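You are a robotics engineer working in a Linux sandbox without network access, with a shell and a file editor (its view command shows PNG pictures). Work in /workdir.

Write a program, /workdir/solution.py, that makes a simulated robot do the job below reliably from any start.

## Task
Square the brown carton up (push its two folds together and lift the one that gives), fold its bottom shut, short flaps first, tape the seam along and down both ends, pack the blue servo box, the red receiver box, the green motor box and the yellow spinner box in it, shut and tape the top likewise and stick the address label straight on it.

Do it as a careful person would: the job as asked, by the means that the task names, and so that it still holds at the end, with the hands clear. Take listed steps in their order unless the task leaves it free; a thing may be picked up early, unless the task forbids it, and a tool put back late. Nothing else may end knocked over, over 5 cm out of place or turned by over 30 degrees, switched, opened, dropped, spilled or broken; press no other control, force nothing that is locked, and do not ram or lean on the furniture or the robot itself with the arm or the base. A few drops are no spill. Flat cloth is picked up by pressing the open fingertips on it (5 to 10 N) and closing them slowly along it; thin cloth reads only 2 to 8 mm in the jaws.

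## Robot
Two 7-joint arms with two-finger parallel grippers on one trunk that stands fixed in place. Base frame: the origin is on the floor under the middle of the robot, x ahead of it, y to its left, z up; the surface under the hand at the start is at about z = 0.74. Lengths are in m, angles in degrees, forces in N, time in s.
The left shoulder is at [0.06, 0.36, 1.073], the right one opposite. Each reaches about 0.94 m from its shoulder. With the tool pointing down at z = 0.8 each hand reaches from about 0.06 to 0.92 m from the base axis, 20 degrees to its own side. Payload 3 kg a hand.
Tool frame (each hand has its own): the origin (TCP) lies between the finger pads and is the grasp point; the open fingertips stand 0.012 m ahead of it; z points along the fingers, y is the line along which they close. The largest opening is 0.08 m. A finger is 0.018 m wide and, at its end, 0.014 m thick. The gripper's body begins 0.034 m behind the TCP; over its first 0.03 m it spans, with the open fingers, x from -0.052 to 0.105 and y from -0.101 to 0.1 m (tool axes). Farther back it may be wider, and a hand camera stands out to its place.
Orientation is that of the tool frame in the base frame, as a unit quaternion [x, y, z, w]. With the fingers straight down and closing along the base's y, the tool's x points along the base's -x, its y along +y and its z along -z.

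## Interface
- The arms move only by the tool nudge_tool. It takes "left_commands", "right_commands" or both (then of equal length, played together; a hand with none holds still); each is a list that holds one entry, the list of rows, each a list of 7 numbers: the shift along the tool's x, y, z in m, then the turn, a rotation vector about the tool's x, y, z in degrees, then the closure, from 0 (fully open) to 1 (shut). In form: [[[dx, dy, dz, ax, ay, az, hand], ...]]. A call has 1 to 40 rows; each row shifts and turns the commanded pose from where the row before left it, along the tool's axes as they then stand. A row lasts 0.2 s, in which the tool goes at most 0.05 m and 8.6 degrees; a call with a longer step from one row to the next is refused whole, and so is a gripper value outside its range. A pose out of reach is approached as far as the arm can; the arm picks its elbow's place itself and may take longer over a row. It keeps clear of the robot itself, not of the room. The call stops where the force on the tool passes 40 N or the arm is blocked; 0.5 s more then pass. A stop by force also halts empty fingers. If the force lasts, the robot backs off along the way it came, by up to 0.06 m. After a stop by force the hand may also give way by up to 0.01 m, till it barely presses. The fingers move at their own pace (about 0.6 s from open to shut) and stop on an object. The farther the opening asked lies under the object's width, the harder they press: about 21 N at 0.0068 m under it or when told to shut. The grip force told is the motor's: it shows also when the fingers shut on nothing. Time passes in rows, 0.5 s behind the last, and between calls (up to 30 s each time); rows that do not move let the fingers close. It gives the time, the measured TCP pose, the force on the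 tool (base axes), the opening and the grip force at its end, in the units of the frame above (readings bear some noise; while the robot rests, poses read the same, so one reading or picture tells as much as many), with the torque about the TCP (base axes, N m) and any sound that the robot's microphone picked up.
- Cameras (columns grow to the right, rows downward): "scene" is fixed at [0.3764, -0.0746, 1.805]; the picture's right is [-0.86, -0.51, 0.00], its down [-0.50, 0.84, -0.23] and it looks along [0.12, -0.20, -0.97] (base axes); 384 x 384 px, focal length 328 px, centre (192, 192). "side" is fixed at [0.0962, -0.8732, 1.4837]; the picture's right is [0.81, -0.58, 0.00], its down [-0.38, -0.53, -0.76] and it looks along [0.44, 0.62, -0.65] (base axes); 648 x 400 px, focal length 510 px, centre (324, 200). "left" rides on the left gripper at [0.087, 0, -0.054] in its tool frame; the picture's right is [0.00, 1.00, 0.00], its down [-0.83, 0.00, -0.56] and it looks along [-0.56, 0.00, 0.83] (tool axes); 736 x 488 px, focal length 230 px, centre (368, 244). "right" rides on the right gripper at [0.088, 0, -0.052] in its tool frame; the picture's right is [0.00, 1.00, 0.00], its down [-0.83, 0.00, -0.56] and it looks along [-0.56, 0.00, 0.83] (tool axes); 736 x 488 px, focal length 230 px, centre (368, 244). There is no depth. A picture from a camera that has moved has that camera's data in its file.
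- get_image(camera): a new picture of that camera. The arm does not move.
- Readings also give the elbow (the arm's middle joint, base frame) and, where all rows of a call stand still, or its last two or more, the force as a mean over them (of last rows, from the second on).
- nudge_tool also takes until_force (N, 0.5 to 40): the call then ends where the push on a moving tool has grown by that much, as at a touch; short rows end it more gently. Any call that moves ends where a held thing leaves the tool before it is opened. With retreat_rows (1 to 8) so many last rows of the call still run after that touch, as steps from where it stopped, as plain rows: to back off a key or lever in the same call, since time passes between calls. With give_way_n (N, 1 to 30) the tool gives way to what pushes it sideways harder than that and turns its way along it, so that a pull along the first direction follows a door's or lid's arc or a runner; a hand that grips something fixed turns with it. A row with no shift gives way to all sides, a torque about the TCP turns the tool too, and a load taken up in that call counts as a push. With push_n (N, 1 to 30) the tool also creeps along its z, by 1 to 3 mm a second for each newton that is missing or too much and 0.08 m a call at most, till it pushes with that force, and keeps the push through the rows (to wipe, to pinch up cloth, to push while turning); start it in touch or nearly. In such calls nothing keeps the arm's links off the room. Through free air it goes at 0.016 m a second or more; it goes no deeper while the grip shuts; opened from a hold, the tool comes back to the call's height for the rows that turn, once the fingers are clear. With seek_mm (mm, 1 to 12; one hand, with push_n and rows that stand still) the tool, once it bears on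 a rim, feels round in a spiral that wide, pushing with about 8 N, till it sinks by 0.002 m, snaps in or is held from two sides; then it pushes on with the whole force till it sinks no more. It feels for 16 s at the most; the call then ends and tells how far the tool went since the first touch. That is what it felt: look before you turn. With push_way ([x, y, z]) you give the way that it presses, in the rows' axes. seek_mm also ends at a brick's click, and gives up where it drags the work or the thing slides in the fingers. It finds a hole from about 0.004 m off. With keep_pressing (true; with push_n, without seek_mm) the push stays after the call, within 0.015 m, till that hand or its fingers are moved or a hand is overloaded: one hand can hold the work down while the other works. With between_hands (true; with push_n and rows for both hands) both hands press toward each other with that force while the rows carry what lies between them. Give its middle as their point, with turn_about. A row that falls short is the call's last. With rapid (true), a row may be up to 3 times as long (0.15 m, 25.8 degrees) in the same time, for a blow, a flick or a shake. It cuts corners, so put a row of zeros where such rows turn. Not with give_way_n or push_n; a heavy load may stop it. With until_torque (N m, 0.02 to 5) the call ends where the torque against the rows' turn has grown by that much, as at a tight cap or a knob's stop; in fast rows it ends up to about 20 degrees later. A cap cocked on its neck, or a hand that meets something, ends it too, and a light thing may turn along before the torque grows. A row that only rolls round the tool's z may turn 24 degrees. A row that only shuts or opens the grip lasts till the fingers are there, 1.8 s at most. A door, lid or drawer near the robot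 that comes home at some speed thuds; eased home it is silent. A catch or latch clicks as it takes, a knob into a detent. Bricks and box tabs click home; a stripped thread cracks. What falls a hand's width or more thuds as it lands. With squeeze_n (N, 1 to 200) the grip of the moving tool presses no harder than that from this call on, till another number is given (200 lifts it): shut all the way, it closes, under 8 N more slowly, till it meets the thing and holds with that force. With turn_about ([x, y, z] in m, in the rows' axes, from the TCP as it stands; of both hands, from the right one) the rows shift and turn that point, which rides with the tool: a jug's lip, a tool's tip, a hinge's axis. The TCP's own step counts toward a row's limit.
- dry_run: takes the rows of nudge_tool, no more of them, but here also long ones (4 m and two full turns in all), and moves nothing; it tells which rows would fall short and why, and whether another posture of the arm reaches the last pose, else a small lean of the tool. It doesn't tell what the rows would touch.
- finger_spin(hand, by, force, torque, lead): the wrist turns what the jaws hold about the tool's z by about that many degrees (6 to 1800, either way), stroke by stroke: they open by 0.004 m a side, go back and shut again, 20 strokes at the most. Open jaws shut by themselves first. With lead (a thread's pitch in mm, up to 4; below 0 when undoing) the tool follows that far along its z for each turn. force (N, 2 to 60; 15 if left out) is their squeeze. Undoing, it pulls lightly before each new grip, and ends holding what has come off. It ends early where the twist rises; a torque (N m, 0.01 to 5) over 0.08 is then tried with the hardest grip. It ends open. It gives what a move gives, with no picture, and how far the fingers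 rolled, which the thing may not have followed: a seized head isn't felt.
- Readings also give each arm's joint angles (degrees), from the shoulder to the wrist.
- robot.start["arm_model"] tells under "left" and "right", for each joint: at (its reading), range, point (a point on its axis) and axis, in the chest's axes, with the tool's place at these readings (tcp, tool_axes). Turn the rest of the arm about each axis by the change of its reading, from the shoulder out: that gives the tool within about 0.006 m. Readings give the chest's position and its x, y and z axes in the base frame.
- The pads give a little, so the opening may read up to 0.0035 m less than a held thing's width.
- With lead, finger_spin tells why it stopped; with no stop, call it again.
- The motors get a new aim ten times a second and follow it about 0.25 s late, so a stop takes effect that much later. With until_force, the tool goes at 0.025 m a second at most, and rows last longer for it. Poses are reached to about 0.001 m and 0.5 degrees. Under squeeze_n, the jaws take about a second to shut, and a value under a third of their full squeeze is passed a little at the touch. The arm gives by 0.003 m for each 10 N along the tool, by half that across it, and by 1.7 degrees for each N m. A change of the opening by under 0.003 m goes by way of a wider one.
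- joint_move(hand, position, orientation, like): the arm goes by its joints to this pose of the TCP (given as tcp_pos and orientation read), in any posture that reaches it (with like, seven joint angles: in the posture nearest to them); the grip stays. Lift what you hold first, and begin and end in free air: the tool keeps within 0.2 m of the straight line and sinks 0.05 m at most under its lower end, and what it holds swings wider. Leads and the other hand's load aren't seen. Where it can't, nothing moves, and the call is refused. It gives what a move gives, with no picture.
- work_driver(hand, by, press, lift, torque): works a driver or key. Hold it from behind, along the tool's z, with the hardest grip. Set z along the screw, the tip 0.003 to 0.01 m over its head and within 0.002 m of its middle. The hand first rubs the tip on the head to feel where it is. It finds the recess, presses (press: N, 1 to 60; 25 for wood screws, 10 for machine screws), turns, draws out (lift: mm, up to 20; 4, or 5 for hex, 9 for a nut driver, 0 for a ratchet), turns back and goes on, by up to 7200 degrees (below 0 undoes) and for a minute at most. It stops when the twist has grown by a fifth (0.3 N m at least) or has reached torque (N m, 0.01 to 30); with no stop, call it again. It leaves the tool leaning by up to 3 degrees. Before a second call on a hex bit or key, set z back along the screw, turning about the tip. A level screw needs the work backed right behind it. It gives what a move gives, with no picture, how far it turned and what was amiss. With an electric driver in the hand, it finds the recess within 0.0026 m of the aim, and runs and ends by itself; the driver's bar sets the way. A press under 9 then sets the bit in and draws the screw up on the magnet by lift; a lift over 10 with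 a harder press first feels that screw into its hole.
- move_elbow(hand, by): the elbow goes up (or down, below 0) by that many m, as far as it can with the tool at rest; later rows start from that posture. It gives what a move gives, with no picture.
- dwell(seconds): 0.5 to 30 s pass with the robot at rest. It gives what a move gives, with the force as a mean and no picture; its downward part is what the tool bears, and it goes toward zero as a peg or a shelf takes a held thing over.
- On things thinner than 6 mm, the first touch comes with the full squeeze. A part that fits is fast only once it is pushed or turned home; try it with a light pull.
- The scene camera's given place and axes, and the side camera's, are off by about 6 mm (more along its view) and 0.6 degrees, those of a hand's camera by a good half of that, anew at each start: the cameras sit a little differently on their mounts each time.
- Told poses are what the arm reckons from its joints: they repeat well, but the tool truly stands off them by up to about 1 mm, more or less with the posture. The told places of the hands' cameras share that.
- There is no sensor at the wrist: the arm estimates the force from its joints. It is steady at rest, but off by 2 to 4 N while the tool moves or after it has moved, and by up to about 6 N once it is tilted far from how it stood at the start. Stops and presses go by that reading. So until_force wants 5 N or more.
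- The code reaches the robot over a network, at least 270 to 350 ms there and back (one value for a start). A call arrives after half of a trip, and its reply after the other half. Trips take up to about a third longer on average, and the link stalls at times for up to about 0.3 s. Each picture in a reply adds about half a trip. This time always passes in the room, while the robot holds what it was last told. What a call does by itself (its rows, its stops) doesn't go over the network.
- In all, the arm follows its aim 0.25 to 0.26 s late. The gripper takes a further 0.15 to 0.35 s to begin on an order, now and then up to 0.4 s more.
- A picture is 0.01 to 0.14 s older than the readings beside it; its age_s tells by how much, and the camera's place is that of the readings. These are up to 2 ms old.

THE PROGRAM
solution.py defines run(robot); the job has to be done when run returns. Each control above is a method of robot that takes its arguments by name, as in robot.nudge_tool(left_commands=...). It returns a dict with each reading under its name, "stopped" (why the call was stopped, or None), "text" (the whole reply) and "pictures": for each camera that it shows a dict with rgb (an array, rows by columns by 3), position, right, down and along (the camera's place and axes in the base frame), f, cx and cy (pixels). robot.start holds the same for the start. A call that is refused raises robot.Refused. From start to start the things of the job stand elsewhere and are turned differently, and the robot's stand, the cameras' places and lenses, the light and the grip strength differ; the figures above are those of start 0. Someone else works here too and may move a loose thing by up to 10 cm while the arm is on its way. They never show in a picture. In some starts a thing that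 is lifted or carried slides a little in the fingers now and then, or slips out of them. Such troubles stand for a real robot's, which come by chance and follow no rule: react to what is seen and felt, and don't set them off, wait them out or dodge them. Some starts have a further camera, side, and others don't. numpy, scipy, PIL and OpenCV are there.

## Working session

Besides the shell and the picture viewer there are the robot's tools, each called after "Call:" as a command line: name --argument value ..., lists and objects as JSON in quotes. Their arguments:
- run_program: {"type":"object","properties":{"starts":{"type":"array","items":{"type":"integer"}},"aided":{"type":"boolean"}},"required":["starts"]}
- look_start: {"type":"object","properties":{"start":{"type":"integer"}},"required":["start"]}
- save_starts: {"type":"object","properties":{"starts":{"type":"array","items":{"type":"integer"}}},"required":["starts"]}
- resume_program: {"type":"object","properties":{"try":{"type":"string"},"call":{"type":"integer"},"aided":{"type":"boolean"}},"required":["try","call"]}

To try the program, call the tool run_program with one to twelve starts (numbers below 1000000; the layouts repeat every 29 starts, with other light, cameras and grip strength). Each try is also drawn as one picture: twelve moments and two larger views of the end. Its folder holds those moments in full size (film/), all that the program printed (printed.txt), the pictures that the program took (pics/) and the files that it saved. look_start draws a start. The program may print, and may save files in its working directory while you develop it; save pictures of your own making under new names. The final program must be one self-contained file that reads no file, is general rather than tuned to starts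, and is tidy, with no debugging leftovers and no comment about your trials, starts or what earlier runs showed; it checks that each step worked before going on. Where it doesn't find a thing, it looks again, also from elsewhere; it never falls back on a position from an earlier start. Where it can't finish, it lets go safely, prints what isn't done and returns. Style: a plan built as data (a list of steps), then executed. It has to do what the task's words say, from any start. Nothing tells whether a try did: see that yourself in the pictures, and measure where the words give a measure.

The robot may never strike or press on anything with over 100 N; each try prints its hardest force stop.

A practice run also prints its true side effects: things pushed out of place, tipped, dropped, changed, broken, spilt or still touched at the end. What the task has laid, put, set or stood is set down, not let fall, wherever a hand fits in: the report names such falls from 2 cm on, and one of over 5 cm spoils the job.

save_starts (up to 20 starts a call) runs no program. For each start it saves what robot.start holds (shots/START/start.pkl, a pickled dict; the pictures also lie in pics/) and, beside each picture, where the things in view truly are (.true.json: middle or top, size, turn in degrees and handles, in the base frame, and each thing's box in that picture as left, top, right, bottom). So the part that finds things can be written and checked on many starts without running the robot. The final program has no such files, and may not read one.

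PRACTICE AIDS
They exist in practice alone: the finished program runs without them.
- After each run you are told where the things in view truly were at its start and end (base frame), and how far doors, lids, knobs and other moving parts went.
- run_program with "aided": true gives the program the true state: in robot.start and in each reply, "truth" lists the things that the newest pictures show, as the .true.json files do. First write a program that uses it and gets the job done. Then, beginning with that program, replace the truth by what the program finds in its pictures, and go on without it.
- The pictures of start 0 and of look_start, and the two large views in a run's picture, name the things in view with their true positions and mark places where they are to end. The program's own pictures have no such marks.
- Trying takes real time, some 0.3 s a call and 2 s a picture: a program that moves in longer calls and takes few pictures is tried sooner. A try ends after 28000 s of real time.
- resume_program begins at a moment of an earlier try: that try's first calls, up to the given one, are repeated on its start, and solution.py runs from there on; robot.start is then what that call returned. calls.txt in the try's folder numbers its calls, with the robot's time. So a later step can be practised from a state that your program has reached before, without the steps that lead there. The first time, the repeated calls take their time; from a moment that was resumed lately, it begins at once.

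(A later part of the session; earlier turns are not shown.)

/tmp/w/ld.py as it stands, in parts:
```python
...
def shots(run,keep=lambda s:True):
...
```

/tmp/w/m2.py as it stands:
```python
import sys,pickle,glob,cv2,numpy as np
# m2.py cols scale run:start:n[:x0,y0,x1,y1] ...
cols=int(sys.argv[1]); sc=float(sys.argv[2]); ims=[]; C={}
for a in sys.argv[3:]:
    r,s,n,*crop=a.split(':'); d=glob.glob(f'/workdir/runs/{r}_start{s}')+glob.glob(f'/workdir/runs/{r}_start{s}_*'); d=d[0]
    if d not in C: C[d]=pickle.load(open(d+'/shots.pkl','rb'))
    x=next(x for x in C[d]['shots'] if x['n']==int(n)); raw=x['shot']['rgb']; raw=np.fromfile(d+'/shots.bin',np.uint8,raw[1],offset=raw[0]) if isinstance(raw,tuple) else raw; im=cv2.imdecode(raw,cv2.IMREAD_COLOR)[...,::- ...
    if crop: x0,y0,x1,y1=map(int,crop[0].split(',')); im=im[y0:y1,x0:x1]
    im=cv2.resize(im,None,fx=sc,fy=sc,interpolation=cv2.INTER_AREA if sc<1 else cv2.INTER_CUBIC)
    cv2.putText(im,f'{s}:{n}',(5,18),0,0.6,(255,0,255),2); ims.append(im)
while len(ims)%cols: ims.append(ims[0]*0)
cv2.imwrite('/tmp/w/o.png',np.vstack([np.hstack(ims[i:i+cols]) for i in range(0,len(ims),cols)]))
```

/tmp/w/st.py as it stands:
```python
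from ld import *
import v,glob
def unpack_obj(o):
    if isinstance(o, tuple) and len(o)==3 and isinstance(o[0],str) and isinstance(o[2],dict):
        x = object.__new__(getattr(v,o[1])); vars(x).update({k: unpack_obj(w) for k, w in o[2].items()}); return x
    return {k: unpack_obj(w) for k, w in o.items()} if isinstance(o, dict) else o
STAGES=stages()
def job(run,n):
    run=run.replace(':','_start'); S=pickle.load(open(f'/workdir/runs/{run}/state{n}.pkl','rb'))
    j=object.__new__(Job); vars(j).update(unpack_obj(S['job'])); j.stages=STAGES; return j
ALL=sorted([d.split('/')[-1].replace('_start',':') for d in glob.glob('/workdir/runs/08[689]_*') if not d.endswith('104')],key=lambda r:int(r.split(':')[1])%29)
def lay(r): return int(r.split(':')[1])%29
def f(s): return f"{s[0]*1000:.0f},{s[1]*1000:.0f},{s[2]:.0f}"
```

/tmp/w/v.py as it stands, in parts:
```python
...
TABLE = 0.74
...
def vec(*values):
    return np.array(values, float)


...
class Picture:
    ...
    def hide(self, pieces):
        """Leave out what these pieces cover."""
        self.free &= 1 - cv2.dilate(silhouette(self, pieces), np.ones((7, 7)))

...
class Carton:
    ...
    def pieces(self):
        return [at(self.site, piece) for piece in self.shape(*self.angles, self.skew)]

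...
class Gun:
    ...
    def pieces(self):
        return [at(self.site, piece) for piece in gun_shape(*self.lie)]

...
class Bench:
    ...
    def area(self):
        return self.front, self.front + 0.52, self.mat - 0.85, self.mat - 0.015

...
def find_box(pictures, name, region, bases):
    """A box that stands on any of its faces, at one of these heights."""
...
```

```bash
cd /tmp/w; grep -n "take_stock\|look_over" /workdir/runs/095_start168/log.txt | tail -32 | head -14 | cut -c1-140; python3 m2.py 3 0.62 095:168:284 095:168:287 095:168:290 095:168:293 095:168:296 095:168:300; cat ld.py; cat /workdir/src/p2_vision.py
```

```text
302:[295] nudge look_over:1435 t754 |L 711,72,977 F1,0,-3 w80.0 q20,39,3,74,5,74,42 |R 450,-620,1099 F-2,2,2 w80.0 q-31,-15,-2,131,-1,64,-33
303:[297] nudge look_over:1435 t758 |L 711,117,976 F1,2,-4 w80.0 q15,37,7,77,-4,75,2 |R 450,-619,1099 F-2,0,2 w80.0 q-31,-15,-2,131,-1,64,-3
321:[311] nudge take_stock:1453 t804 |L 534,-1,1098 F2,1,-3 w80.0 q23,7,15,107,1,65,24 |R 521,-499,1088 F-3,2,2 w80.0 q-22,-9,5,125,-1,69,-1
322:[314] nudge take_stock:1453 t808 |L 500,17,1008 F2,0,-4 w80.0 q23,-2,15,140,0,18,-0 |R 529,-572,1004 F-1,-0,0 w80.0 q-20,-5,-7,139,31,37
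323:[317] nudge take_stock:1453 t812 |L 630,23,999 F0,1,-2 w80.0 q24,40,10,69,-6,93,-2 |R 647,-567,995 F-2,1,1 w80.0 q-10,26,-4,92,-17,78,-4
324:[320] nudge take_stock:1453 t817 |L 660,40,1074 F1,1,-3 w80.0 q10,24,21,88,-4,68,-59 |R 580,-570,1070 F-2,1,1 w80.0 q-23,3,0,115,2,63,-1
325:[323] nudge look_over:1435 t829 |L 713,72,977 F-0,-0,-3 w80.0 q20,39,3,74,5,74,42 |R 450,-620,1100 F-2,2,2 w80.0 q-31,-15,-3,131,-1,64,-
326:[325] nudge look_over:1435 t832 |L 713,116,976 F-0,1,-3 w80.0 q16,38,6,76,-4,76,2 |R 450,-619,1100 F-3,0,3 w80.0 q-31,-15,-3,131,-1,64,-
339:[337] nudge take_stock:1453 t866 |L 535,-1,1098 F1,2,-4 w80.0 q22,7,15,107,1,65,24 |R 521,-500,1089 F-3,2,1 w80.0 q-17,-9,1,125,-1,70,-1
340:[340] nudge take_stock:1453 t871 |L 500,18,1008 F0,-0,-5 w80.0 q22,-2,16,140,2,18,-1 |R 529,-572,1005 F-2,1,2 w80.0 q-20,-5,-7,139,31,37
341:[343] nudge take_stock:1453 t875 |L 630,23,999 F2,1,-4 w80.0 q24,40,11,69,-6,93,-1 |R 648,-567,995 F-3,2,1 w80.0 q-10,26,-4,92,-17,78,-4
342:[346] nudge take_stock:1453 t880 |L 661,39,1074 F2,2,-2 w80.0 q10,24,21,88,-5,68,-59 |R 580,-571,1070 F-3,2,0 w80.0 q-23,3,0,115,3,63,-1
343:[349] nudge look_over:1435 t892 |L 710,72,977 F3,1,-3 w80.0 q20,39,3,75,5,73,42 |R 450,-620,1099 F-2,2,2 w80.0 q-31,-15,-3,131,-0,64,-33
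344:[351] nudge look_over:1435 t896 |L 710,117,976 F2,0,-4 w80.0 q15,37,7,77,-4,75,1 |R 450,-620,1099 F-2,0,2 w80.0 q-31,-15,-3,131,-0,64,-3
from v import *
import pickle,time,sys,os
sys.path.insert(0,'/workdir/dev')
from lay import truth
np.set_printoptions(precision=3,suppress=True,linewidth=160)
GUN={0:(0.632,-0.641,7),4:(0.608,-0.72,32),25:(0.704,-0.701,-2),27:(0.566,-0.613,-5)}
FLAT={4:dict(centre=(0.534,-0.374),yaw=-77)}
def err(a,b,per=360): return np.r_[(a[:2]-b[:2])*1000,wrap(a[2]-b[2],per)]
def load(s):
    S=pickle.load(open(f'/workdir/runs/048_start{s}/survey.pkl','rb'))
    P=[Picture(o['hand'],o['shot'],0.08,np.zeros(6)) for o in S]
    f=f'm{s}.pkl'
    if not os.path.exists(f): pickle.dump(calibrate(P),open(f,'wb'))
    m=pickle.load(open(f,'rb')); P=[Picture(o['hand'],o['shot'],0.08,m[o['hand']]) for o in S]
    for h in HANDS:
        Q=[p for p in P if p.hand==h]
        for p in Q: p.correct(m[h])
        c=table_cast(Q)
        for p in Q: p.balance(c)
    return P,truth(s)
def draw(p,models,free=True):
    im=p.rgb.astype(np.uint8).copy()
    if free: im[(p.free-cv2.erode(p.free,np.ones((3,3))))>0]=(0,255,255)
    for m in models:
        _,_,pts=outline(p,m,3)
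        for u,v in pts: im[int(round(v)),int(round(u))]=(255,0,255)
    return im
def shots(run,keep=lambda s:True):
    import glob
    run=run.replace(':','_start'); d=(glob.glob(f'/workdir/runs/{run}')+glob.glob(f'/workdir/runs/{run}*'))[0]
    D=pickle.load(open(d+'/shots.pkl','rb')); out=[]
    for s in filter(keep,D['shots']):
        raw=s['shot']['rgb']
        if isinstance(raw,tuple): raw=np.fromfile(d+'/shots.bin',np.uint8,raw[1],offset=raw[0])
        sh={**s['shot'],'rgb':cv2.imdecode(raw,cv2.IMREAD_COLOR)}
        p=Picture(s['hand'],sh,s['reading'][s['hand']+'_width'],D['mounts'][s['hand']]); p.balance(D['casts'][s['hand']]); p.meta=s; out.append(p)
    return out
def thing(T,name): return next((t for t in T or [] if t['name'].startswith(name)),None)

# ---------------------------------------------------------------- seeing

CAMERA_AT, CAMERA_AXES = vec(0.087, 0, -0.053), frame(vec(-0.561, 0, 0.828), Y)


def view(eye, target, azimuth):
    """The hand's pose that aims its camera at the target, the picture's right along the azimuth."""
    R = frame(vec(*target) - eye, vec(cos(azimuth), sin(azimuth), 0)) @ CAMERA_AXES.T
    return vec(*eye) - R @ CAMERA_AT, R


def facing(x, y, z, target_z):
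    """The view from (x, y, z) onto the vertical through the origin, the camera on the hand's far side from it."""
    return view((x, y, z), (0, 0, target_z), math.degrees(math.atan2(-y, -x)) + 90)


def rise(values, low, high):
    return np.clip((values - low) / (high - low), 0, 1)


def log_colours(rgb):
    red, green, blue = np.moveaxis(np.log(rgb + 4), -1, 0)
    return np.stack([red - green, green - blue, (red + green + blue) / 3], -1)


def brown(a, b):
    return (0.53 * a + 0.85 * b) * rise(np.abs(0.85 * a - 0.53 * b), 0.3, 0.15)


def unprinted(image):
    return cv2.morphologyEx(np.ascontiguousarray(image), cv2.MORPH_CLOSE, np.ones((7, 7)))


# How much a colour (red-green, green-blue, light; relative to the table) looks like each thing.
TONES = {
    "card": lambda a, b, light: rise(brown(a, b), 0.07, 0.35) * rise(brown(a, b), 0.8, 0.6),
    "brown": lambda a, b, light: 0.53 * a + 0.85 * b,
    "table": lambda a, b, light: rise(np.abs(brown(a, b) - 0.15), 0.07, 0.13) * rise(light, -0.8, -0.45),
    "blue": lambda a, b, light: rise(np.minimum(-b, 0.1 - a), 0.05, 0.35),
    "red": lambda a, b, light: rise(a - np.abs(b - 0.12), 0.1, 0.6),
    "green": lambda a, b, light: rise(np.minimum(-a, b + 0.1), 0.05, 0.32),
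    "yellow": lambda a, b, light: rise(np.minimum(b - 1.4 * a, b + 2 * a - 0.3), 0.08, 0.4),
    "gun": lambda a, b, light: rise(a + 0.2 * b, 0.27, 0.5),
    "dark": lambda a, b, light: rise(light, -0.25, -0.8) * rise(np.hypot(a, b), 0.3, 0.18),
    "paper": lambda a, b, light: unprinted(rise(light, -0.6, 0.3) * rise(np.hypot(a, b), 0.32, 0.1)),
    "light": lambda a, b, light: light,
    "mat": lambda a, b, light: -a,
}


class Picture:
    """What a hand's camera saw, and from where."""

    def __init__(self, hand, shot, opening, mount):
        self.hand, self.rgb = hand, np.asarray(shot["rgb"], np.float32)
        self.told = vec(*shot["position"]), np.column_stack([shot["right"], shot["down"], shot["along"]])
        self.focal, self.centre = shot["f"], vec(shot["cx"], shot["cy"]) - 0.5
        self.colour, self.tones = None, {}
        self.correct(mount)
        self.free = np.ones(self.rgb.shape[:2], np.uint8)
        fingers = [[(x, side * (opening / 2 + out), z) for x, outs, z in ((0.011, (-0.003, 0.02), 0.015), (0.015, (0, 0.032), -0.034))
                    for out in outs] + [(-0.011, side * (opening / 2 - 0.003), 0.015)] for side in (-1, 1)]
        for part in fingers + [block((-0.05, -0.12, -0.06), (0.034, 0.12, -0.034))]:
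            corners = self.told[0] + (np.array(part) - CAMERA_AT) @ CAMERA_AXES @ self.told[1].T
            cv2.fillConvexPoly(self.free, cv2.convexHull(self.project(corners).astype(np.int32)), 0)

    def correct(self, mount):
        """Apply the camera's offset and turn on its mount, both in its own axes."""
        self.eye, self.axes = self.told[0] + self.told[1] @ mount[:3], self.told[1] @ spin(mount[3:])

    def hide(self, pieces):
        """Leave out what these pieces cover."""
        self.free &= 1 - cv2.dilate(silhouette(self, pieces), np.ones((7, 7)))

    def project(self, points):
        local = (points - self.eye) @ self.axes
        return np.clip(self.centre + self.focal * local[..., :2] / np.maximum(local[..., 2:], 0.005), -5000, 5000)

    def rays(self, pixels):
        rays = np.concatenate([(pixels - self.centre) / self.focal, np.ones(pixels.shape[:-1] + (1,))], -1) @ self.axes.T
        return rays / np.linalg.norm(rays, axis=-1, keepdims=True)

    def table_colours(self):
        """Log colours of the pixels that look at the middle of the table, as (red-green, green-blue, light)."""
        pixels = self.project(plane(np.arange(0.45, 0.8, 0.006), np.arange(-0.8, 0.0, 0.006), TABLE))
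        return log_colours(self.read(self.rgb, pixels)[self.read(self.free, pixels) > 0])

    def balance(self, cast):
        """Take all colours relative to the table's."""
        seen = self.table_colours()
        grey = seen[np.abs(seen[:, :2] - cast).max(axis=1) < 0.05, 2]
        light = np.percentile(grey, 65) if len(grey) > 30 else math.log(180)
        self.colour = log_colours(cv2.GaussianBlur(self.rgb, (0, 0), 0.6)) - np.float32([*cast, light])

    def tone(self, kind):
        if kind not in self.tones:
            self.tones[kind] = np.ascontiguousarray(TONES[kind](*np.moveaxis(self.colour, -1, 0)), np.float32)
        return self.tones[kind]

    @staticmethod
    def read(image, pixels):
        flat = pixels.reshape(-1, 2).astype(np.float32)
        padded = np.pad(flat, ((0, -len(flat) % 1024), (0, 0))).reshape(-1, 1024, 2)
        values = cv2.remap(image, padded, None, cv2.INTER_LINEAR, borderValue=0).reshape(-1, *image.shape[2:])
        return values[:len(flat)].reshape(pixels.shape[:-1] + image.shape[2:])


def plane(xs, ys, z):
    return np.stack(np.broadcast_arrays(xs[:, None], ys[None, :], z), -1)


def match_features(pictures):
    """Pixels that show the same spot in two pictures: (first, second, its pixels, the other's)."""
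    pitch, low, sift = 0.001, vec(0.25, -1.0), cv2.SIFT_create(2500, contrastThreshold=0.02)
    grid, features = plane(np.arange(low[0], 1.1, pitch), np.arange(low[1], 0.45, pitch), TABLE + 0.03), []
    for picture in pictures:
        pixels = picture.project(grid)
        grey = picture.read(picture.rgb.mean(axis=2), pixels).astype(np.uint8)
        usable = (picture.read(picture.free, pixels) > 0) & (np.linalg.norm(grid - picture.eye, axis=-1) < 0.6)
        keys, codes = sift.detectAndCompute(grey, cv2.erode(usable.astype(np.uint8), np.ones((13, 13))))
        spots = np.array([(low[0] + key.pt[1] * pitch, low[1] + key.pt[0] * pitch, TABLE + 0.03) for key in keys])
        features.append((picture.project(spots), codes) if len(keys) > 1 else None)
    matches = []
    for i, j in itertools.combinations(range(len(pictures)), 2):
        if features[i] and features[j]:
            good = [(a.queryIdx, a.trainIdx) for a, b in cv2.BFMatcher().knnMatch(features[i][1], features[j][1], k=2)
                    if a.distance < 0.75 * b.distance]
            if good:
                first, second = np.array(good).T
                matches.append((pictures[i], pictures[j], features[i][0][first], features[j][0][second]))
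    return matches


def calibrate(pictures):
    """How each camera sits on its mount: so that the rays to the same spots meet."""
    matches = match_features(pictures)
    spread = np.tile(vec(0.003, 0.003, 0.003, 0.006, 0.006, 0.006), 2)

    def misses(mounts):
        for picture in pictures:
            picture.correct(mounts.reshape(2, 6)[HANDS.index(picture.hand)])
        gaps = [np.zeros(0)]
        for first, second, here, there in matches:
            across = np.cross(first.rays(here), second.rays(there))
            gaps.append(across @ (second.eye - first.eye) / np.linalg.norm(across, axis=1))
        return np.concatenate(gaps)

    mounts = np.zeros(12)
    for tolerance in (0.005, 0.002, 0.001, 0.0006):
        close = np.abs(misses(mounts)) < 3 * tolerance
        mounts = least_squares(lambda m: np.concatenate([misses(m)[close] / tolerance, m / spread]),
                               mounts, x_scale=spread, loss="soft_l1").x
    return dict(zip(HANDS, mounts.reshape(2, 6)))


def table_cast(pictures):
    """The grey table's colour in these pictures of one camera."""
    seen = np.vstack([picture.table_colours() for picture in pictures])
    seen = seen[(np.abs(seen[:, :2]).max(axis=1) < 0.25) & (seen[:, 2] > np.percentile(seen[:, 2], 40)), :2]
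    cast = np.median(seen, axis=0)
    return np.median(seen[np.abs(seen - cast).max(axis=1) < 0.06], axis=0)


def sample(pictures, kind, points, doubt=0.0):
    """The mean tone that the pictures show at the points."""
    total, count = 0.25 * doubt, doubt + 1e-6
    for picture in pictures:
        pixels = picture.project(points)
        seen = picture.read(picture.free, pixels)
        total, count = total + seen * picture.read(picture.tone(kind), pixels), count + seen
    return total / count


def table_edges(pictures):
    """The x of the table's front edge and the y where the green mat with the cloths begins."""
    xs, ys = np.arange(0.2, 0.6, 0.002), np.arange(-0.2, 0.3, 0.002)
    table = sample(pictures, "table", plane(xs, np.arange(-0.7, -0.1, 0.01), TABLE))
    front = xs[4 + np.argmax(np.median(table[8:] - table[:-8], axis=1))]
    green = sample(pictures, "mat", plane(np.arange(front + 0.03, front + 0.4, 0.01), ys, TABLE))
    return front, ys[4 + np.argmax(np.median(green[:, 8:] - green[:, :-8], axis=0))]


def leaflet_foot(pictures):
    """The x at which the leaning leaflet stands: there the pictures agree on its drawings."""
    sheet = plane(np.arange(0.01, 0.13, 0.003), np.arange(-0.7, -0.25, 0.003), 0.0) @ turn(Y, -60).T + Z * TABLE

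    def agreement(x):
        total, own = 0, 0
        for picture in pictures:
            pixels = picture.project(sheet + X * x)
            light = picture.read(picture.tone("light"), pixels)
            detail = np.clip(light - cv2.blur(light, (7, 7)), -0.2, 0.2)
            detail *= cv2.erode(picture.read(picture.free, pixels), np.ones((7, 7)))
            total, own = total + detail, own + detail ** 2
        return np.mean(total ** 2 - own)

    return max(np.arange(0.7, 1.05, 0.004), key=agreement)


# Shapes: each is a list of convex pieces, given by their corners in the frame of the thing's site.

def box_shape(size, base):
    return [block((-size[0] / 2, -size[1] / 2, base), (size[0] / 2, size[1] / 2, base + size[2]))]


def tube_shape(angle):
    """The carton lying on a long wall, about that wall's middle, its short walls raised to the angle."""
    top = (0.15 * sin(angle) + 0.005) * Z - 0.15 * cos(angle) * Y
    bases = [block((-x, -y, TABLE), (x, y, TABLE))[::2]
             for x, y in ((HEIGHT, 0.105 + 0.0035 * sin(angle)), (TUBE, 0.102 + 0.0055 * sin(angle)))]
    return [np.vstack([base, base + top]) for base in bases]


def upright_shape(middle, near, far, right, left, skew=0.0):
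    """The standing carton with its four upper flaps at these angles, and its short walls askew."""
    shear = np.array([X, turn(Z, skew) @ Y, Z])
    pieces = [block((-LENGTH - CARD, -WIDTH - CARD, TABLE), (LENGTH + CARD, WIDTH + CARD, middle + HEIGHT)) @ shear]
    for inward, angle in ((X, near), (-X, far), (Y, right), (-Y, left)):
        half, rise_by, span, yaw = (LENGTH, SHORT_HINGE, WIDTH, skew) if inward[0] else (WIDTH, HEIGHT, LENGTH, 0)
        axes = np.array([Z * cos(angle) + inward * sin(angle), np.cross(Z, inward), Z * sin(angle) - inward * cos(angle)])
        flap = block((0, 0.003 - span, -0.0015), (FLAP, span - 0.003, 0.0015))
        pieces.append(flap @ axes @ turn(Z, -yaw) + Z * (middle + rise_by) - inward * half @ shear)
    return pieces


def lying(points, roll, pitch, z):
    """Points of the gun's own frame in that of its site."""
    return points @ (turn(Y, pitch) @ turn(X, roll)).T + Z * z


def gun_shape(*lie):
    roll = np.vstack([ring(ROLL, z, 20) for z in (-0.023, 0.023)]) + GUN_ROLL
    return [lying(piece, *lie) for piece in (roll, block(*GUN_HANDLE))]


def feeder_shape():
    return [block(*FEEDER)]


def label_shape(z):
    x, y = LABEL[0] / 2 + 0.0007, LABEL[1] / 2 + 0.0007
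    return [block((-x, -y, z), (x, y, z))[::2]]


def standing(shape):
    """A model that takes a site, followed by the shape's own parameters."""
    return lambda values: [at(values[:3], piece) for piece in shape(*values[3:])]


def silhouette(picture, pieces):
    mask = np.zeros(picture.free.shape, np.uint8)
    for piece in pieces:
        cv2.fillConvexPoly(mask, cv2.convexHull(np.round(picture.project(piece) * 16).astype(np.int32)), 1, shift=4)
    return mask


def overlap(pictures, kind, pieces):
    """Grows with each pixel of the right tone that the pieces cover, and falls with each other one."""
    masks = [silhouette(picture, pieces) & picture.free for picture in pictures]
    return sum((cv2.mean(picture.tone(kind), mask)[0] - 0.5) * cv2.countNonZero(mask) for picture, mask in zip(pictures, masks))


def outline(picture, pieces, reach):
    """Points of the pieces' outline: their weights over the corners, their normals, and how far out the tone ends."""
    corners, spots, first = picture.project(np.vstack(pieces)), [], 0
    for piece in pieces:
        hull = first + cv2.convexHull(corners[first:first + len(piece)].astype(np.float32), returnPoints=False)[:, 0]
        for a, b in zip(hull, np.roll(hull, -1)):
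            count = min(int(np.linalg.norm(corners[b] - corners[a]) / 4 + 0.3), 60)
            spots += [(a, b, (k + 0.5) / count) for k in range(count)]
        first += len(piece)
    a, b, share = np.array(spots or [(0, 1, 0.5)]).T
    weights = np.eye(len(corners))[a.astype(int)] * (1 - share[:, None]) + np.eye(len(corners))[b.astype(int)] * share[:, None]
    points, along = weights @ corners, corners[b.astype(int)] - corners[a.astype(int)]
    normals = along[:, ::-1] * (1, -1) / (np.linalg.norm(along, axis=1, keepdims=True) + 1e-9)
    keep = picture.read(silhouette(picture, pieces), points + 3 * normals) == 0
    for offset in (-reach - 2, reach + 2):
        keep &= picture.read(picture.free, points + offset * normals) > 0
    return weights[keep], normals[keep], points[keep]


def tone_edges(picture, kind, points, normals, reach):
    """How far along each normal the tone falls off, and whether it does so clearly."""
    offsets = np.arange(-reach - 1.5, reach + 1.6, 0.5)
    tone = picture.read(picture.tone(kind), points[:, None] + offsets[:, None] * normals[:, None])
    fall, offsets = tone[:, :-6] - tone[:, 6:], offsets[3:-3]
    peak = np.argmax(fall * (1 - 0.4 * np.abs(offsets) / reach), axis=1)
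    weights = np.maximum(fall, 0) ** 2 * (np.abs(offsets - offsets[peak, None]) <= 2)
    return weights @ offsets / (weights.sum(axis=1) + 1e-9), fall[np.arange(len(fall)), peak] > 0.22


def fit(pictures, kind, model, guess, spread, reaches=(12, 8, 5, 4, 3, 3)):
    """Move a model till its outline lies on the tone's edges. Gives its parameters and the share that agrees."""
    values, spread, support = vec(*guess), vec(*spread), 0.0
    for reach in reaches:
        pieces = model(values)
        shapes = np.array([np.vstack(pieces)] + [np.vstack(model(values + 0.01 * step)) for step in np.diag(spread)])
        slopes, gaps, clear = [np.zeros((0, len(values)))], [np.zeros(0)], [np.zeros(0, bool)]
        for picture in pictures:
            weights, normals, points = outline(picture, pieces, reach)
            if len(points):
                outward = np.sum(weights @ picture.project(shapes) * normals, axis=-1)
                slopes.append((outward[1:] - outward[0]).T / 0.01)
                for found, more in zip((gaps, clear), tone_edges(picture, kind, points, normals, reach)):
                    found.append(more)
        slopes, gaps, clear = np.vstack(slopes), np.concatenate(gaps), np.concatenate(clear)
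        step = np.zeros(len(values))
        for _ in range(6):
            trust = slopes.T * clear / (1 + ((gaps - slopes @ step) / (0.3 * reach)) ** 2) ** 2
            step = np.linalg.solve(trust @ slopes + 9 * np.eye(len(values)), trust @ gaps - 9 * (values - guess) / spread)
        values = values + step * spread
        support = np.sum(clear & (np.abs(gaps - slopes @ step) < 1.6)) / max(len(gaps), 20)
    return values, support


def search(pictures, kind, pieces, yaws, region, count=1):
    """The likeliest sites of a shape within a region (x from, x to, y from, y to)."""
    pitch, border = 0.005, 66
    xs, ys = (np.arange(low - border * pitch, high + border * pitch, pitch) for low, high in (region[:2], region[2:]))
    points = np.vstack([piece.mean(axis=0) + k * (piece - piece.mean(axis=0)) for piece in pieces for k in (0.92, 0.6)]
                       + [piece.mean(axis=0) + 0.92 * ((a + b) / 2 - piece.mean(axis=0))
                          for piece in pieces if len(piece) <= 8 for a, b in itertools.combinations(piece, 2)])
    levels = np.round(points[:, 2], 2)
    maps = {z: sample(pictures, kind, plane(xs, ys, z), doubt=0.5) for z in set(levels)}
    scores = np.zeros((len(yaws), len(xs) - 2 * border, len(ys) - 2 * border))
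    for score, yaw in zip(scores, yaws):
        for (i, j), z in zip(np.round((points @ turn(Z, yaw).T)[:, :2] / pitch).astype(int) + border, levels):
            score += maps[z][i:i + score.shape[0], j:j + score.shape[1]]
    sites = []
    for _ in range(count):
        k, i, j = np.unravel_index(np.argmax(scores), scores.shape)
        sites.append(vec(xs[i + border], ys[j + border], yaws[k]))
        scores[:, max(i - 8, 0):i + 9, max(j - 8, 0):j + 9] = 0
    return sites
```

View /tmp/w/o.png

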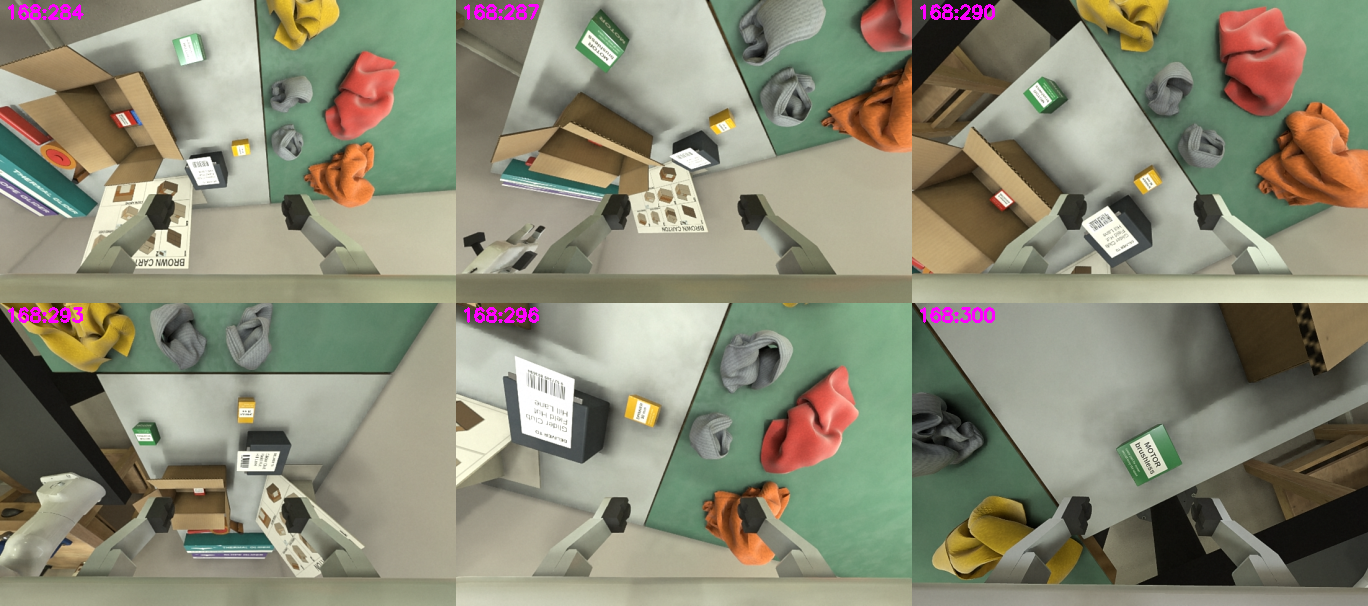

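```bash
cd /tmp/w; cat > t168.py <<'E'
from st import *
j=job('095:168',16); b=j.bench
for ns in (range(283,295),range(310,323)):
    P=shots('095:168',lambda s:s['n'] in ns); print(len(P))
    for p in P: p.hide(b.gun.pieces())
    bases=TABLE + vec(0, 0.02, 0.04, 0.075, 0.115)
    for reg,bs in ((b.area(),[TABLE]),(np.add(b.area(),(-.02,0,0,0)),bases),(np.add(b.area(),(-.02,0,0,.05)),bases)):
        t=time.time(); bx,s=find_box(P,'green',reg,bs); print(f(bx.site),bx.size,bx.base,round(s,2),round(time.time()-t,1))
E
python3 t168.py; ./c 095 161 1 12 75 210 | grep -v "take_stock\|draw_off"
```

```text
8
424,-84,-0 (0.048, 0.055, 0.04) 0.74 0.63 1.3
424,-84,-0 (0.048, 0.055, 0.04) 0.74 0.63 6.5
767,94,88 (0.048, 0.055, 0.04) 0.74 0.24 6.1
9
424,-84,179 (0.048, 0.055, 0.04) 0.74 0.6 1.4
424,-84,179 (0.048, 0.055, 0.04) 0.74 0.6 6.7
765,95,89 (0.048, 0.055, 0.04) 0.74 0.25 6.7
[130] nudge grip_gun:1854 t362 |R 626,-647,938 F-1,1,2 w56.5
   FIT gun 806,-657 7.7 q0.62 d -1,-1 0.1
[132] nudge home_in:1513 t365 |R 626,-648,837 F-0,0,2 w56.5
   FIT gun 807,-658 7.3 q0.49 d 1,-2 -0.4
[134] nudge home_in:1513 t369 |R 626,-648,777 F-1,-0,2 w56.5
[135] nudge grip_gun:1857 t371 |R 626,-648,778 F-0,-1,3 w22.0 ## gun[659,-626,769 y8 t0] 
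   SLIDE red 0.7,1.4 -0.2 q0.99
[137] nudge carry_gun:1881 t377 |R 694,-479,940 F-5,1,-7 w22.0 ## gun[731,-482,923 y-36 t45] 
[138] nudge carry_gun:1881 t382 |R 761,-309,1131 F-5,2,-7 w22.0 ## gun[770,-300,1092 y-177 t90] 
   SLIDE red -0.2,0.7 -0.2 q0.96
   SLIDE red -0.1,0.6 -0.2 q0.94
[141] nudge tape:1966 t387 |R 777,-308,1034 F-5,3,-3 w0.0 STOP stopped in row 9 (right hand): the held thing left the tool ## Bb=88 Fb=88 Lt=1 
   TROUBLE Trouble('stopped in row 9 (right hand): the held thing left the tool')
   peak 14 
==== 99 find the things again after call 141 cpu 32
[142] nudge let_go:2061 t388 |L 498,-313,936 F1,0,7 w24.2 |R 777,-308,1035 F-5,3,-3 w0.0
[150] nudge see_carton:1487 t413 |L 511,-202,1054 F1,1,0 w80.1 |R 600,-423,1054 F-2,-0,2 w79.9
[151] get_i see_carton:1487 ## Rw=92 
   SEE 549,-316 y4.2 a35,75,55,53 sk1 q0.63 err -0.3,-2.3 y0.2 true 89,89,53,53
[165] nudge look_over:1435 t449 |L 351,351,1098 F-0,-1,0 w80.1 |R 495,-738,1035 F-2,2,1 w79.9
[167] nudge look_over:1435 t453 |L 350,351,1099 F-0,-0,0 w80.1 |R 495,-690,1034 F-2,0,0 w79.9
   STOCK front 0.452 mat 0.068 leaflet 0.892 carton 549,-316,4 gun 745,-147,-168 [0.    0.    0.769] feeder 800,-73,3 blue 498,-45,0 h28 z740 red 702,-16,0 h24 z740 green 604,2,126 h40 z740 yellow 559,-713,-0 h
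   peak 7 
==== 9 tape the bottom after call 168 cpu 49
[169] nudge fetch_gun:1919 t464 |L 350,350,1099 F-1,-0,0 w80.1
[170] joint fetch_gun:1919 t466 |L 349,350,1100 F-1,-1,0 w80.1 |R 495,-690,1034 F-1,1,0 w79.9
[171] nudge grip_gun:1851 t469 |R 450,-620,1100 F-0,1,0 w79.9
[172] joint grip_gun:1851 t471 |L 350,350,1100 F0,-1,1 w80.1 |R 450,-620,1100 F-3,1,1 w79.9
[173] nudge grip_gun:1854 t479 |R 846,-159,915 F-2,-0,0 w55.9
   FIT gun 744,-149 -167.7 q0.80 d -1,-1 0.1
[175] nudge home_in:1513 t482 |R 894,-150,830 F-4,0,4 w55.9 STOP stopped in row 4 (right hand): the force on the tool passed its limit at 40 N
   TROUBLE Trouble('stopped in row 4 (right hand): the force on the tool passed its limit at 40 N (the readings are from after the stop); the commanded pose is n
   peak 5 
==== 99 find the things again after call 175 cpu 50
[176] nudge let_go:2061 t484 |L 350,350,1100 F1,-2,1 w80.1 |R 893,-150,830 F-3,0,2 w55.9
[183] nudge see_carton:1487 t507 |L 505,-205,1110 F0,-0,2 w80.1 |R 594,-427,1111 F-2,2,0 w79.9
   SEE 549,-313 y4.2 a85,87,53,59 sk1 q0.69 err -0.4,1.4 y0.2 true 89,89,53,53
[198] nudge look_over:1435 t545 |L 350,350,1100 F0,-0,2 w80.1 |R 496,-739,1022 F-0,1,0 w79.9
[200] nudge look_over:1435 t549 |L 350,350,1100 F-0,0,2 w80.1 |R 495,-690,1021 F-1,-1,-1 w79.9
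   STOCK front 0.452 mat 0.068 leaflet 0.892 carton 549,-313,4 gun 745,-147,-168 [0.    0.    0.769] feeder 800,-73,3 blue 498,-45,0 h28 z740 red 701,-16,3 h24 z740 green 604,2,126 h40 z740 yellow 559,-713,0 h3
   peak 4 
==== 9 tape the bottom after call 201 cpu 68
[202] nudge fetch_gun:1919 t560 |L 350,350,1100 F-0,1,2 w80.1
[203] joint fetch_gun:1919 t561 |L 350,350,1100 F-1,1,1 w80.1 |R 495,-691,1021 F-1,1,-1 w79.9
[204] nudge grip_gun:1851 t565 |R 450,-620,1100 F-2,1,-1 w79.9
[205] joint grip_gun:1851 t566 |L 350,350,1100 F-1,-0,0 w80.1 |R 450,-620,1099 F-2,1,-0 w79.9
[206] nudge grip_gun:1854 t572 |R 848,-159,915 F-2,-0,0 w55.9
   FIT gun 745,-151 -167.5 q0.58 d 0,-3 0.3
[208] nudge home_in:1513 t575 |R 896,-151,830 F-3,0,2 w55.9
   FIT gun 742,-151 -167.7 q0.48 d -2,0 -0.2
[210] nudge home_in:1513 t577 |R 896,-150,830 F-4,-0,0 w55.9 STOP stopped in row 1 (right hand): the force on the tool changed by as much as was asked
   TROUBLE Trouble('the hand met something at the tape gun')
   peak 4 
==== 99 find the things again after call 210 cpu 68
[211] nudge let_go:2061 t579 |L 350,350,1100 F-1,-2,1 w80.1 |R 896,-150,830 F-4,0,0 w56.1
[218] nudge see_carton:1487 t600 |L 505,-203,1097 F0,-0,2 w80.1 |R 593,-424,1098 F-1,1,1 w79.9
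   SEE 549,-313 y3.9 a85,86,54,57 sk1 q0.71 err -0.3,0.7 y-0.1 true 89,89,53,53
```

```bash
cd /tmp/w; grep -n "take_stock" /workdir/runs/095_start161/log.txt | sed -n 5,8p | cut -c1-60;  grep -E "^\[(173|175|208|210|23.|24.)\]" /workdir/runs/095_start161/log.txt | grep -E "home_in|grip_gun" | cut -c1-200; python3 m2.py 3 0.62 095:161:157 095:161:160 095:161:163 095:161:174 095:161:209 095:161:154
```

```text
6:[7] nudge take_stock:1453 t14 |L 630,23,999 F1,0,1 w80.1 q
7:[10] nudge take_stock:1453 t19 |L 660,40,1073 F-0,-0,1 w80
158:[153] nudge take_stock:1453 t420 |L 535,-0,1097 F0,0,1 w
159:[156] nudge take_stock:1453 t425 |L 500,18,1007 F-0,0,2 
[173] nudge grip_gun:1854 t479 |R 846,-159,915 F-2,-0,0 w55.9 q18,46,-5,84,5,20,-180
[175] nudge home_in:1513 t482 |R 894,-150,830 F-4,0,4 w55.9 q16,66,-3,60,3,24,-180 STOP stopped in row 4 (right hand): the force on the tool passed its limit at 40 N (the readings are from after the s
[208] nudge home_in:1513 t575 |R 896,-151,830 F-3,0,2 w55.9 q20,67,-9,59,12,25,-4
[210] nudge home_in:1513 t577 |R 896,-150,830 F-4,-0,0 w55.9 q20,67,-8,59,12,25,-4 STOP stopped in row 1 (right hand): the force on the tool changed by as much as was asked; the commanded pose now lie
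[239] nudge grip_gun:1851 t656 |R 450,-620,1101 F-1,0,-2 w79.9 q-23,-15,-10,131,-3,64,-31
[240] joint grip_gun:1851 t658 |L 350,350,1100 F-1,-1,1 w80.1 q1,-50,1,157,1,73,1 |R 450,-620,1100 F-2,-1,0 w79.9 q0,-18,-31,130,-10,65,-25
[241] nudge grip_gun:1854 t666 |R 848,-159,916 F-4,1,2 w55.9 q18,46,-5,83,5,21,-180
[243] nudge home_in:1513 t668 |R 895,-150,830 F-3,0,1 w55.9 q16,66,-3,59,3,24,-179
[245] nudge home_in:1513 t670 |R 896,-150,830 F0,-1,1 w55.9 q16,67,-3,59,3,24,-179 STOP stopped in row 1 (right hand): the force on the tool changed by as much as was asked; the commanded pose now lie
```

View /tmp/w/o.png

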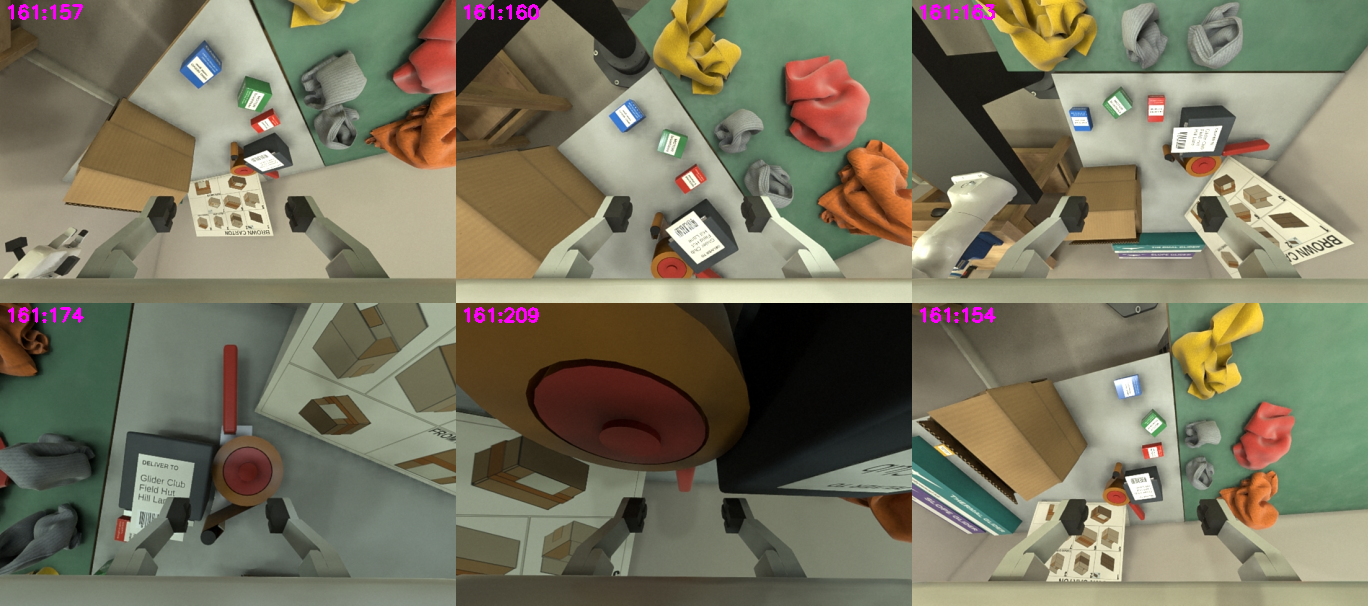

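```bash
cd /workdir/runs; for d in 0[789]*_start*; do f=$d/log.txt; [ -f $f ] || continue; if grep -q "carry_gun\|tape:\|lay_gun" $f; then n=$(grep -nE "(carry_gun|tape|lay_gun|raise_gun|run|dab|regrip_gun):[0-9]+ .*left the tool|gun slipped" $f | head -1 | cut -d: -f1); if [ -n "$n" ]; then echo "$d $(sed -n "${n}p" $f | sed -E 's/ q[-0-9,]{15,}//g' | cut -c1-62) | $(tail -n +$n $f | grep -m1 STOCK | sed -E 's/.*(carton [-0-9,]+ gun [^]]*\]) (feeder [-0-9,]+).*/\1 \2/') | $(tail -1 $d/printed.txt | cut -c1-28)"; fi; fi; done; ls -d 0[789]*_start* | wc -l
```

```text
071_start27 [178] nudge carry_gun:1814 t472 |R 504,-602,827 F-0,-0,-2 w0.0 |  | Not done: experiment
086_start83 [337] nudge carry_gun:1839 t848 |R 675,-653,848 F-1,1,0 w0.0 S | carton 553,-307,-4 gun 863,-743,-1 [0.    0.    0.769] feeder 879,-130,18 | The carton is packed, taped 
091_start119 [153] nudge tape:1933 t405 |R 769,-299,1032 F1,-0,-0 w0.0 STOP | carton 530,-315,4 gun 716,-872,-11 [0.    0.    0.769] feeder 764,-155,-14 | Not done: tape the bottom; h
091_start130 [137] nudge carry_gun:1859 t367 |R 611,-553,921 F0,4,2 w0.0 ST | carton 549,-313,4 gun 750,-679,-15 [0.    0.    0.769] feeder 751,-132,-2 | The carton is packed, taped 
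095_start156 [185] nudge carry_gun:1881 t491 |R 661,-723,833 F0,-0,0 w0.0 S | carton 550,-312,1 gun 817,-758,20 [0.    0.    0.769] feeder 806,-139,-10 | The carton is packed, taped 
095_start161 [141] nudge tape:1966 t387 |R 777,-308,1034 F-5,3,-3 w0.0 STOP | carton 549,-316,4 gun 745,-147,-168 [0.    0.    0.769] feeder 800,-73,3 | Not done: tape the bottom; h
85
```

```bash
cd /tmp/w; ./c 095 170 1 12 22 250 | grep -v "take_stock"; grep -m1 STOCK /workdir/runs/095_start170/log.txt | cut -c1-300; grep -n "soc" /workdir/runs/095_start170/log.txt | cut -c1-220 | head
```

```text
[19] nudge pick:1529 t46 |R 566,-173,811 F-1,0,-0 w57.9 ## blu[567,-173,799 y-18 t0] 
[20] nudge bring:1535 t51 |R 636,-17,812 F-2,-0,-1 w57.9 ## blu[636,-16,800 y90 t0] lab[901,-121,777 y-72 t0] 
[21] nudge set_down:1541 t52 |R 636,-17,792 F-1,0,-0 w57.9 ## blu[637,-16,780 y90 t0] 
[22] nudge set_down:1542 t54 |R 636,-17,767 F-2,-0,3 w57.9 ## blu[637,-16,754 y90 t0] 
[23] nudge set_down:1544 t56 |R 636,-17,766 F-1,0,1 w69.9
[24] nudge set_down:1546 t58 |R 636,-17,825 F-1,0,-0 w69.9
   FIT blue 637,-15 -89.9 q0.49 d 0,1 0.1
[26] nudge pick:1522 t66 |L 805,26,844 F2,1,-3 w77.1 |R 449,-621,1099 F-1,0,-0 w69.9
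   FIT yellow 823,5 123.8 q0.70 d 0,0 0.0
[28] nudge home_in:1513 t68 |L 816,13,803 F0,1,-2 w77.1
   FIT yellow 823,6 123.7 q0.49 d -0,2 -0.1
[30] nudge home_in:1513 t70 |L 818,9,788 F-1,-1,-3 w77.1 <left hand out of reach, approached as far as the arm can: row 1 (row 1: joint 7 at its end (1 is at the shoulder); short by 0.014 m and 0.0 degrees)>
   TROUBLE OutOfReach('left hand out of reach, approached as far as the arm can: row 1 (row 1: joint 7 at its end (1 is at the shoulder); short by 0.014 m and 0.
   peak 4 {'lying': [0.54, -0.31, 0.0], 'bottom up': [0.565, -0.31, 5.0], 'top up': [0.555, -0.315, 5.0]}
==== 99 find the things again after call 30 cpu 20
[31] nudge let_go:2061 t72 |L 818,9,788 F-0,-1,-2 w77.1 |R 449,-621,1099 F-2,1,-0 w69.9
[32] nudge draw_off:2054 t74 |L 813,18,826 F1,0,-2 w77.1
[33] nudge draw_off:2054 t75 |R 450,-621,1138 F-2,0,0 w69.9
[34] nudge draw_off:2055 t81 |L 349,348,1100 F1,-0,-1 w77.1
[35] joint draw_off:2055 t87 |L 350,350,1100 F0,1,-1 w77.1 |R 450,-621,1138 F-1,0,1 w69.9
[36] nudge draw_off:2055 t90 |R 450,-621,1100 F-1,1,2 w69.9
[37] joint draw_off:2055 t92 |L 350,350,1100 F-0,0,-2 w77.1 |R 450,-620,1100 F-1,-0,1 w69.9
[38] nudge see_carton:1487 t98 |L 640,-165,964 F3,-0,-1 w80.1 |R 797,-452,964 F-1,0,1 w80.1 ## Bt=0 
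   SEE 734,-263 y13.2 a2 sk0 q0.83 err -0.2,0.1 y0.2 true 2
[53] nudge look_over:1435 t125 |L 728,4,938 F0,0,-2 w80.1 |R 450,-620,1100 F-1,-0,0 w80.1
[55] nudge look_over:1435 t129 |L 736,41,938 F1,0,-3 w80.1 |R 450,-620,1100 F-1,0,0 w80.1
   STOCK front 0.446 mat 0.068 leaflet 0.908 carton 734,-263,13 gun 844,-754,-2 [0.    0.    0.769] feeder 876,-129,18 blue 637,-16,90 h28 z740 red 733,-78,61 h24 z740 green 646,-105,178 h40 z740 yellow 822,5,307 h36 z740
   peak 3 
==== 1 make room after call 56 cpu 23
[57] nudge pick:1522 t144 |L 799,55,827 F-0,-1,-2 w77.1 |R 450,-620,1100 F-1,1,-0 w80.1
   FIT yellow 823,5 306.3 q0.56 d 0,-0 -0.8

   STOCK front 0.446 mat 0.068 leaflet 0.908 carton 734,-263,13 gun 843,-755,-2 [0.    0.    0.769] feeder 876,-129,18 blue 561,-169,163 h28 z740 red 733,-78,61 h24 z740 green 646,-105,178 h40 z740 yellow 822,4,124 h36 z740
```

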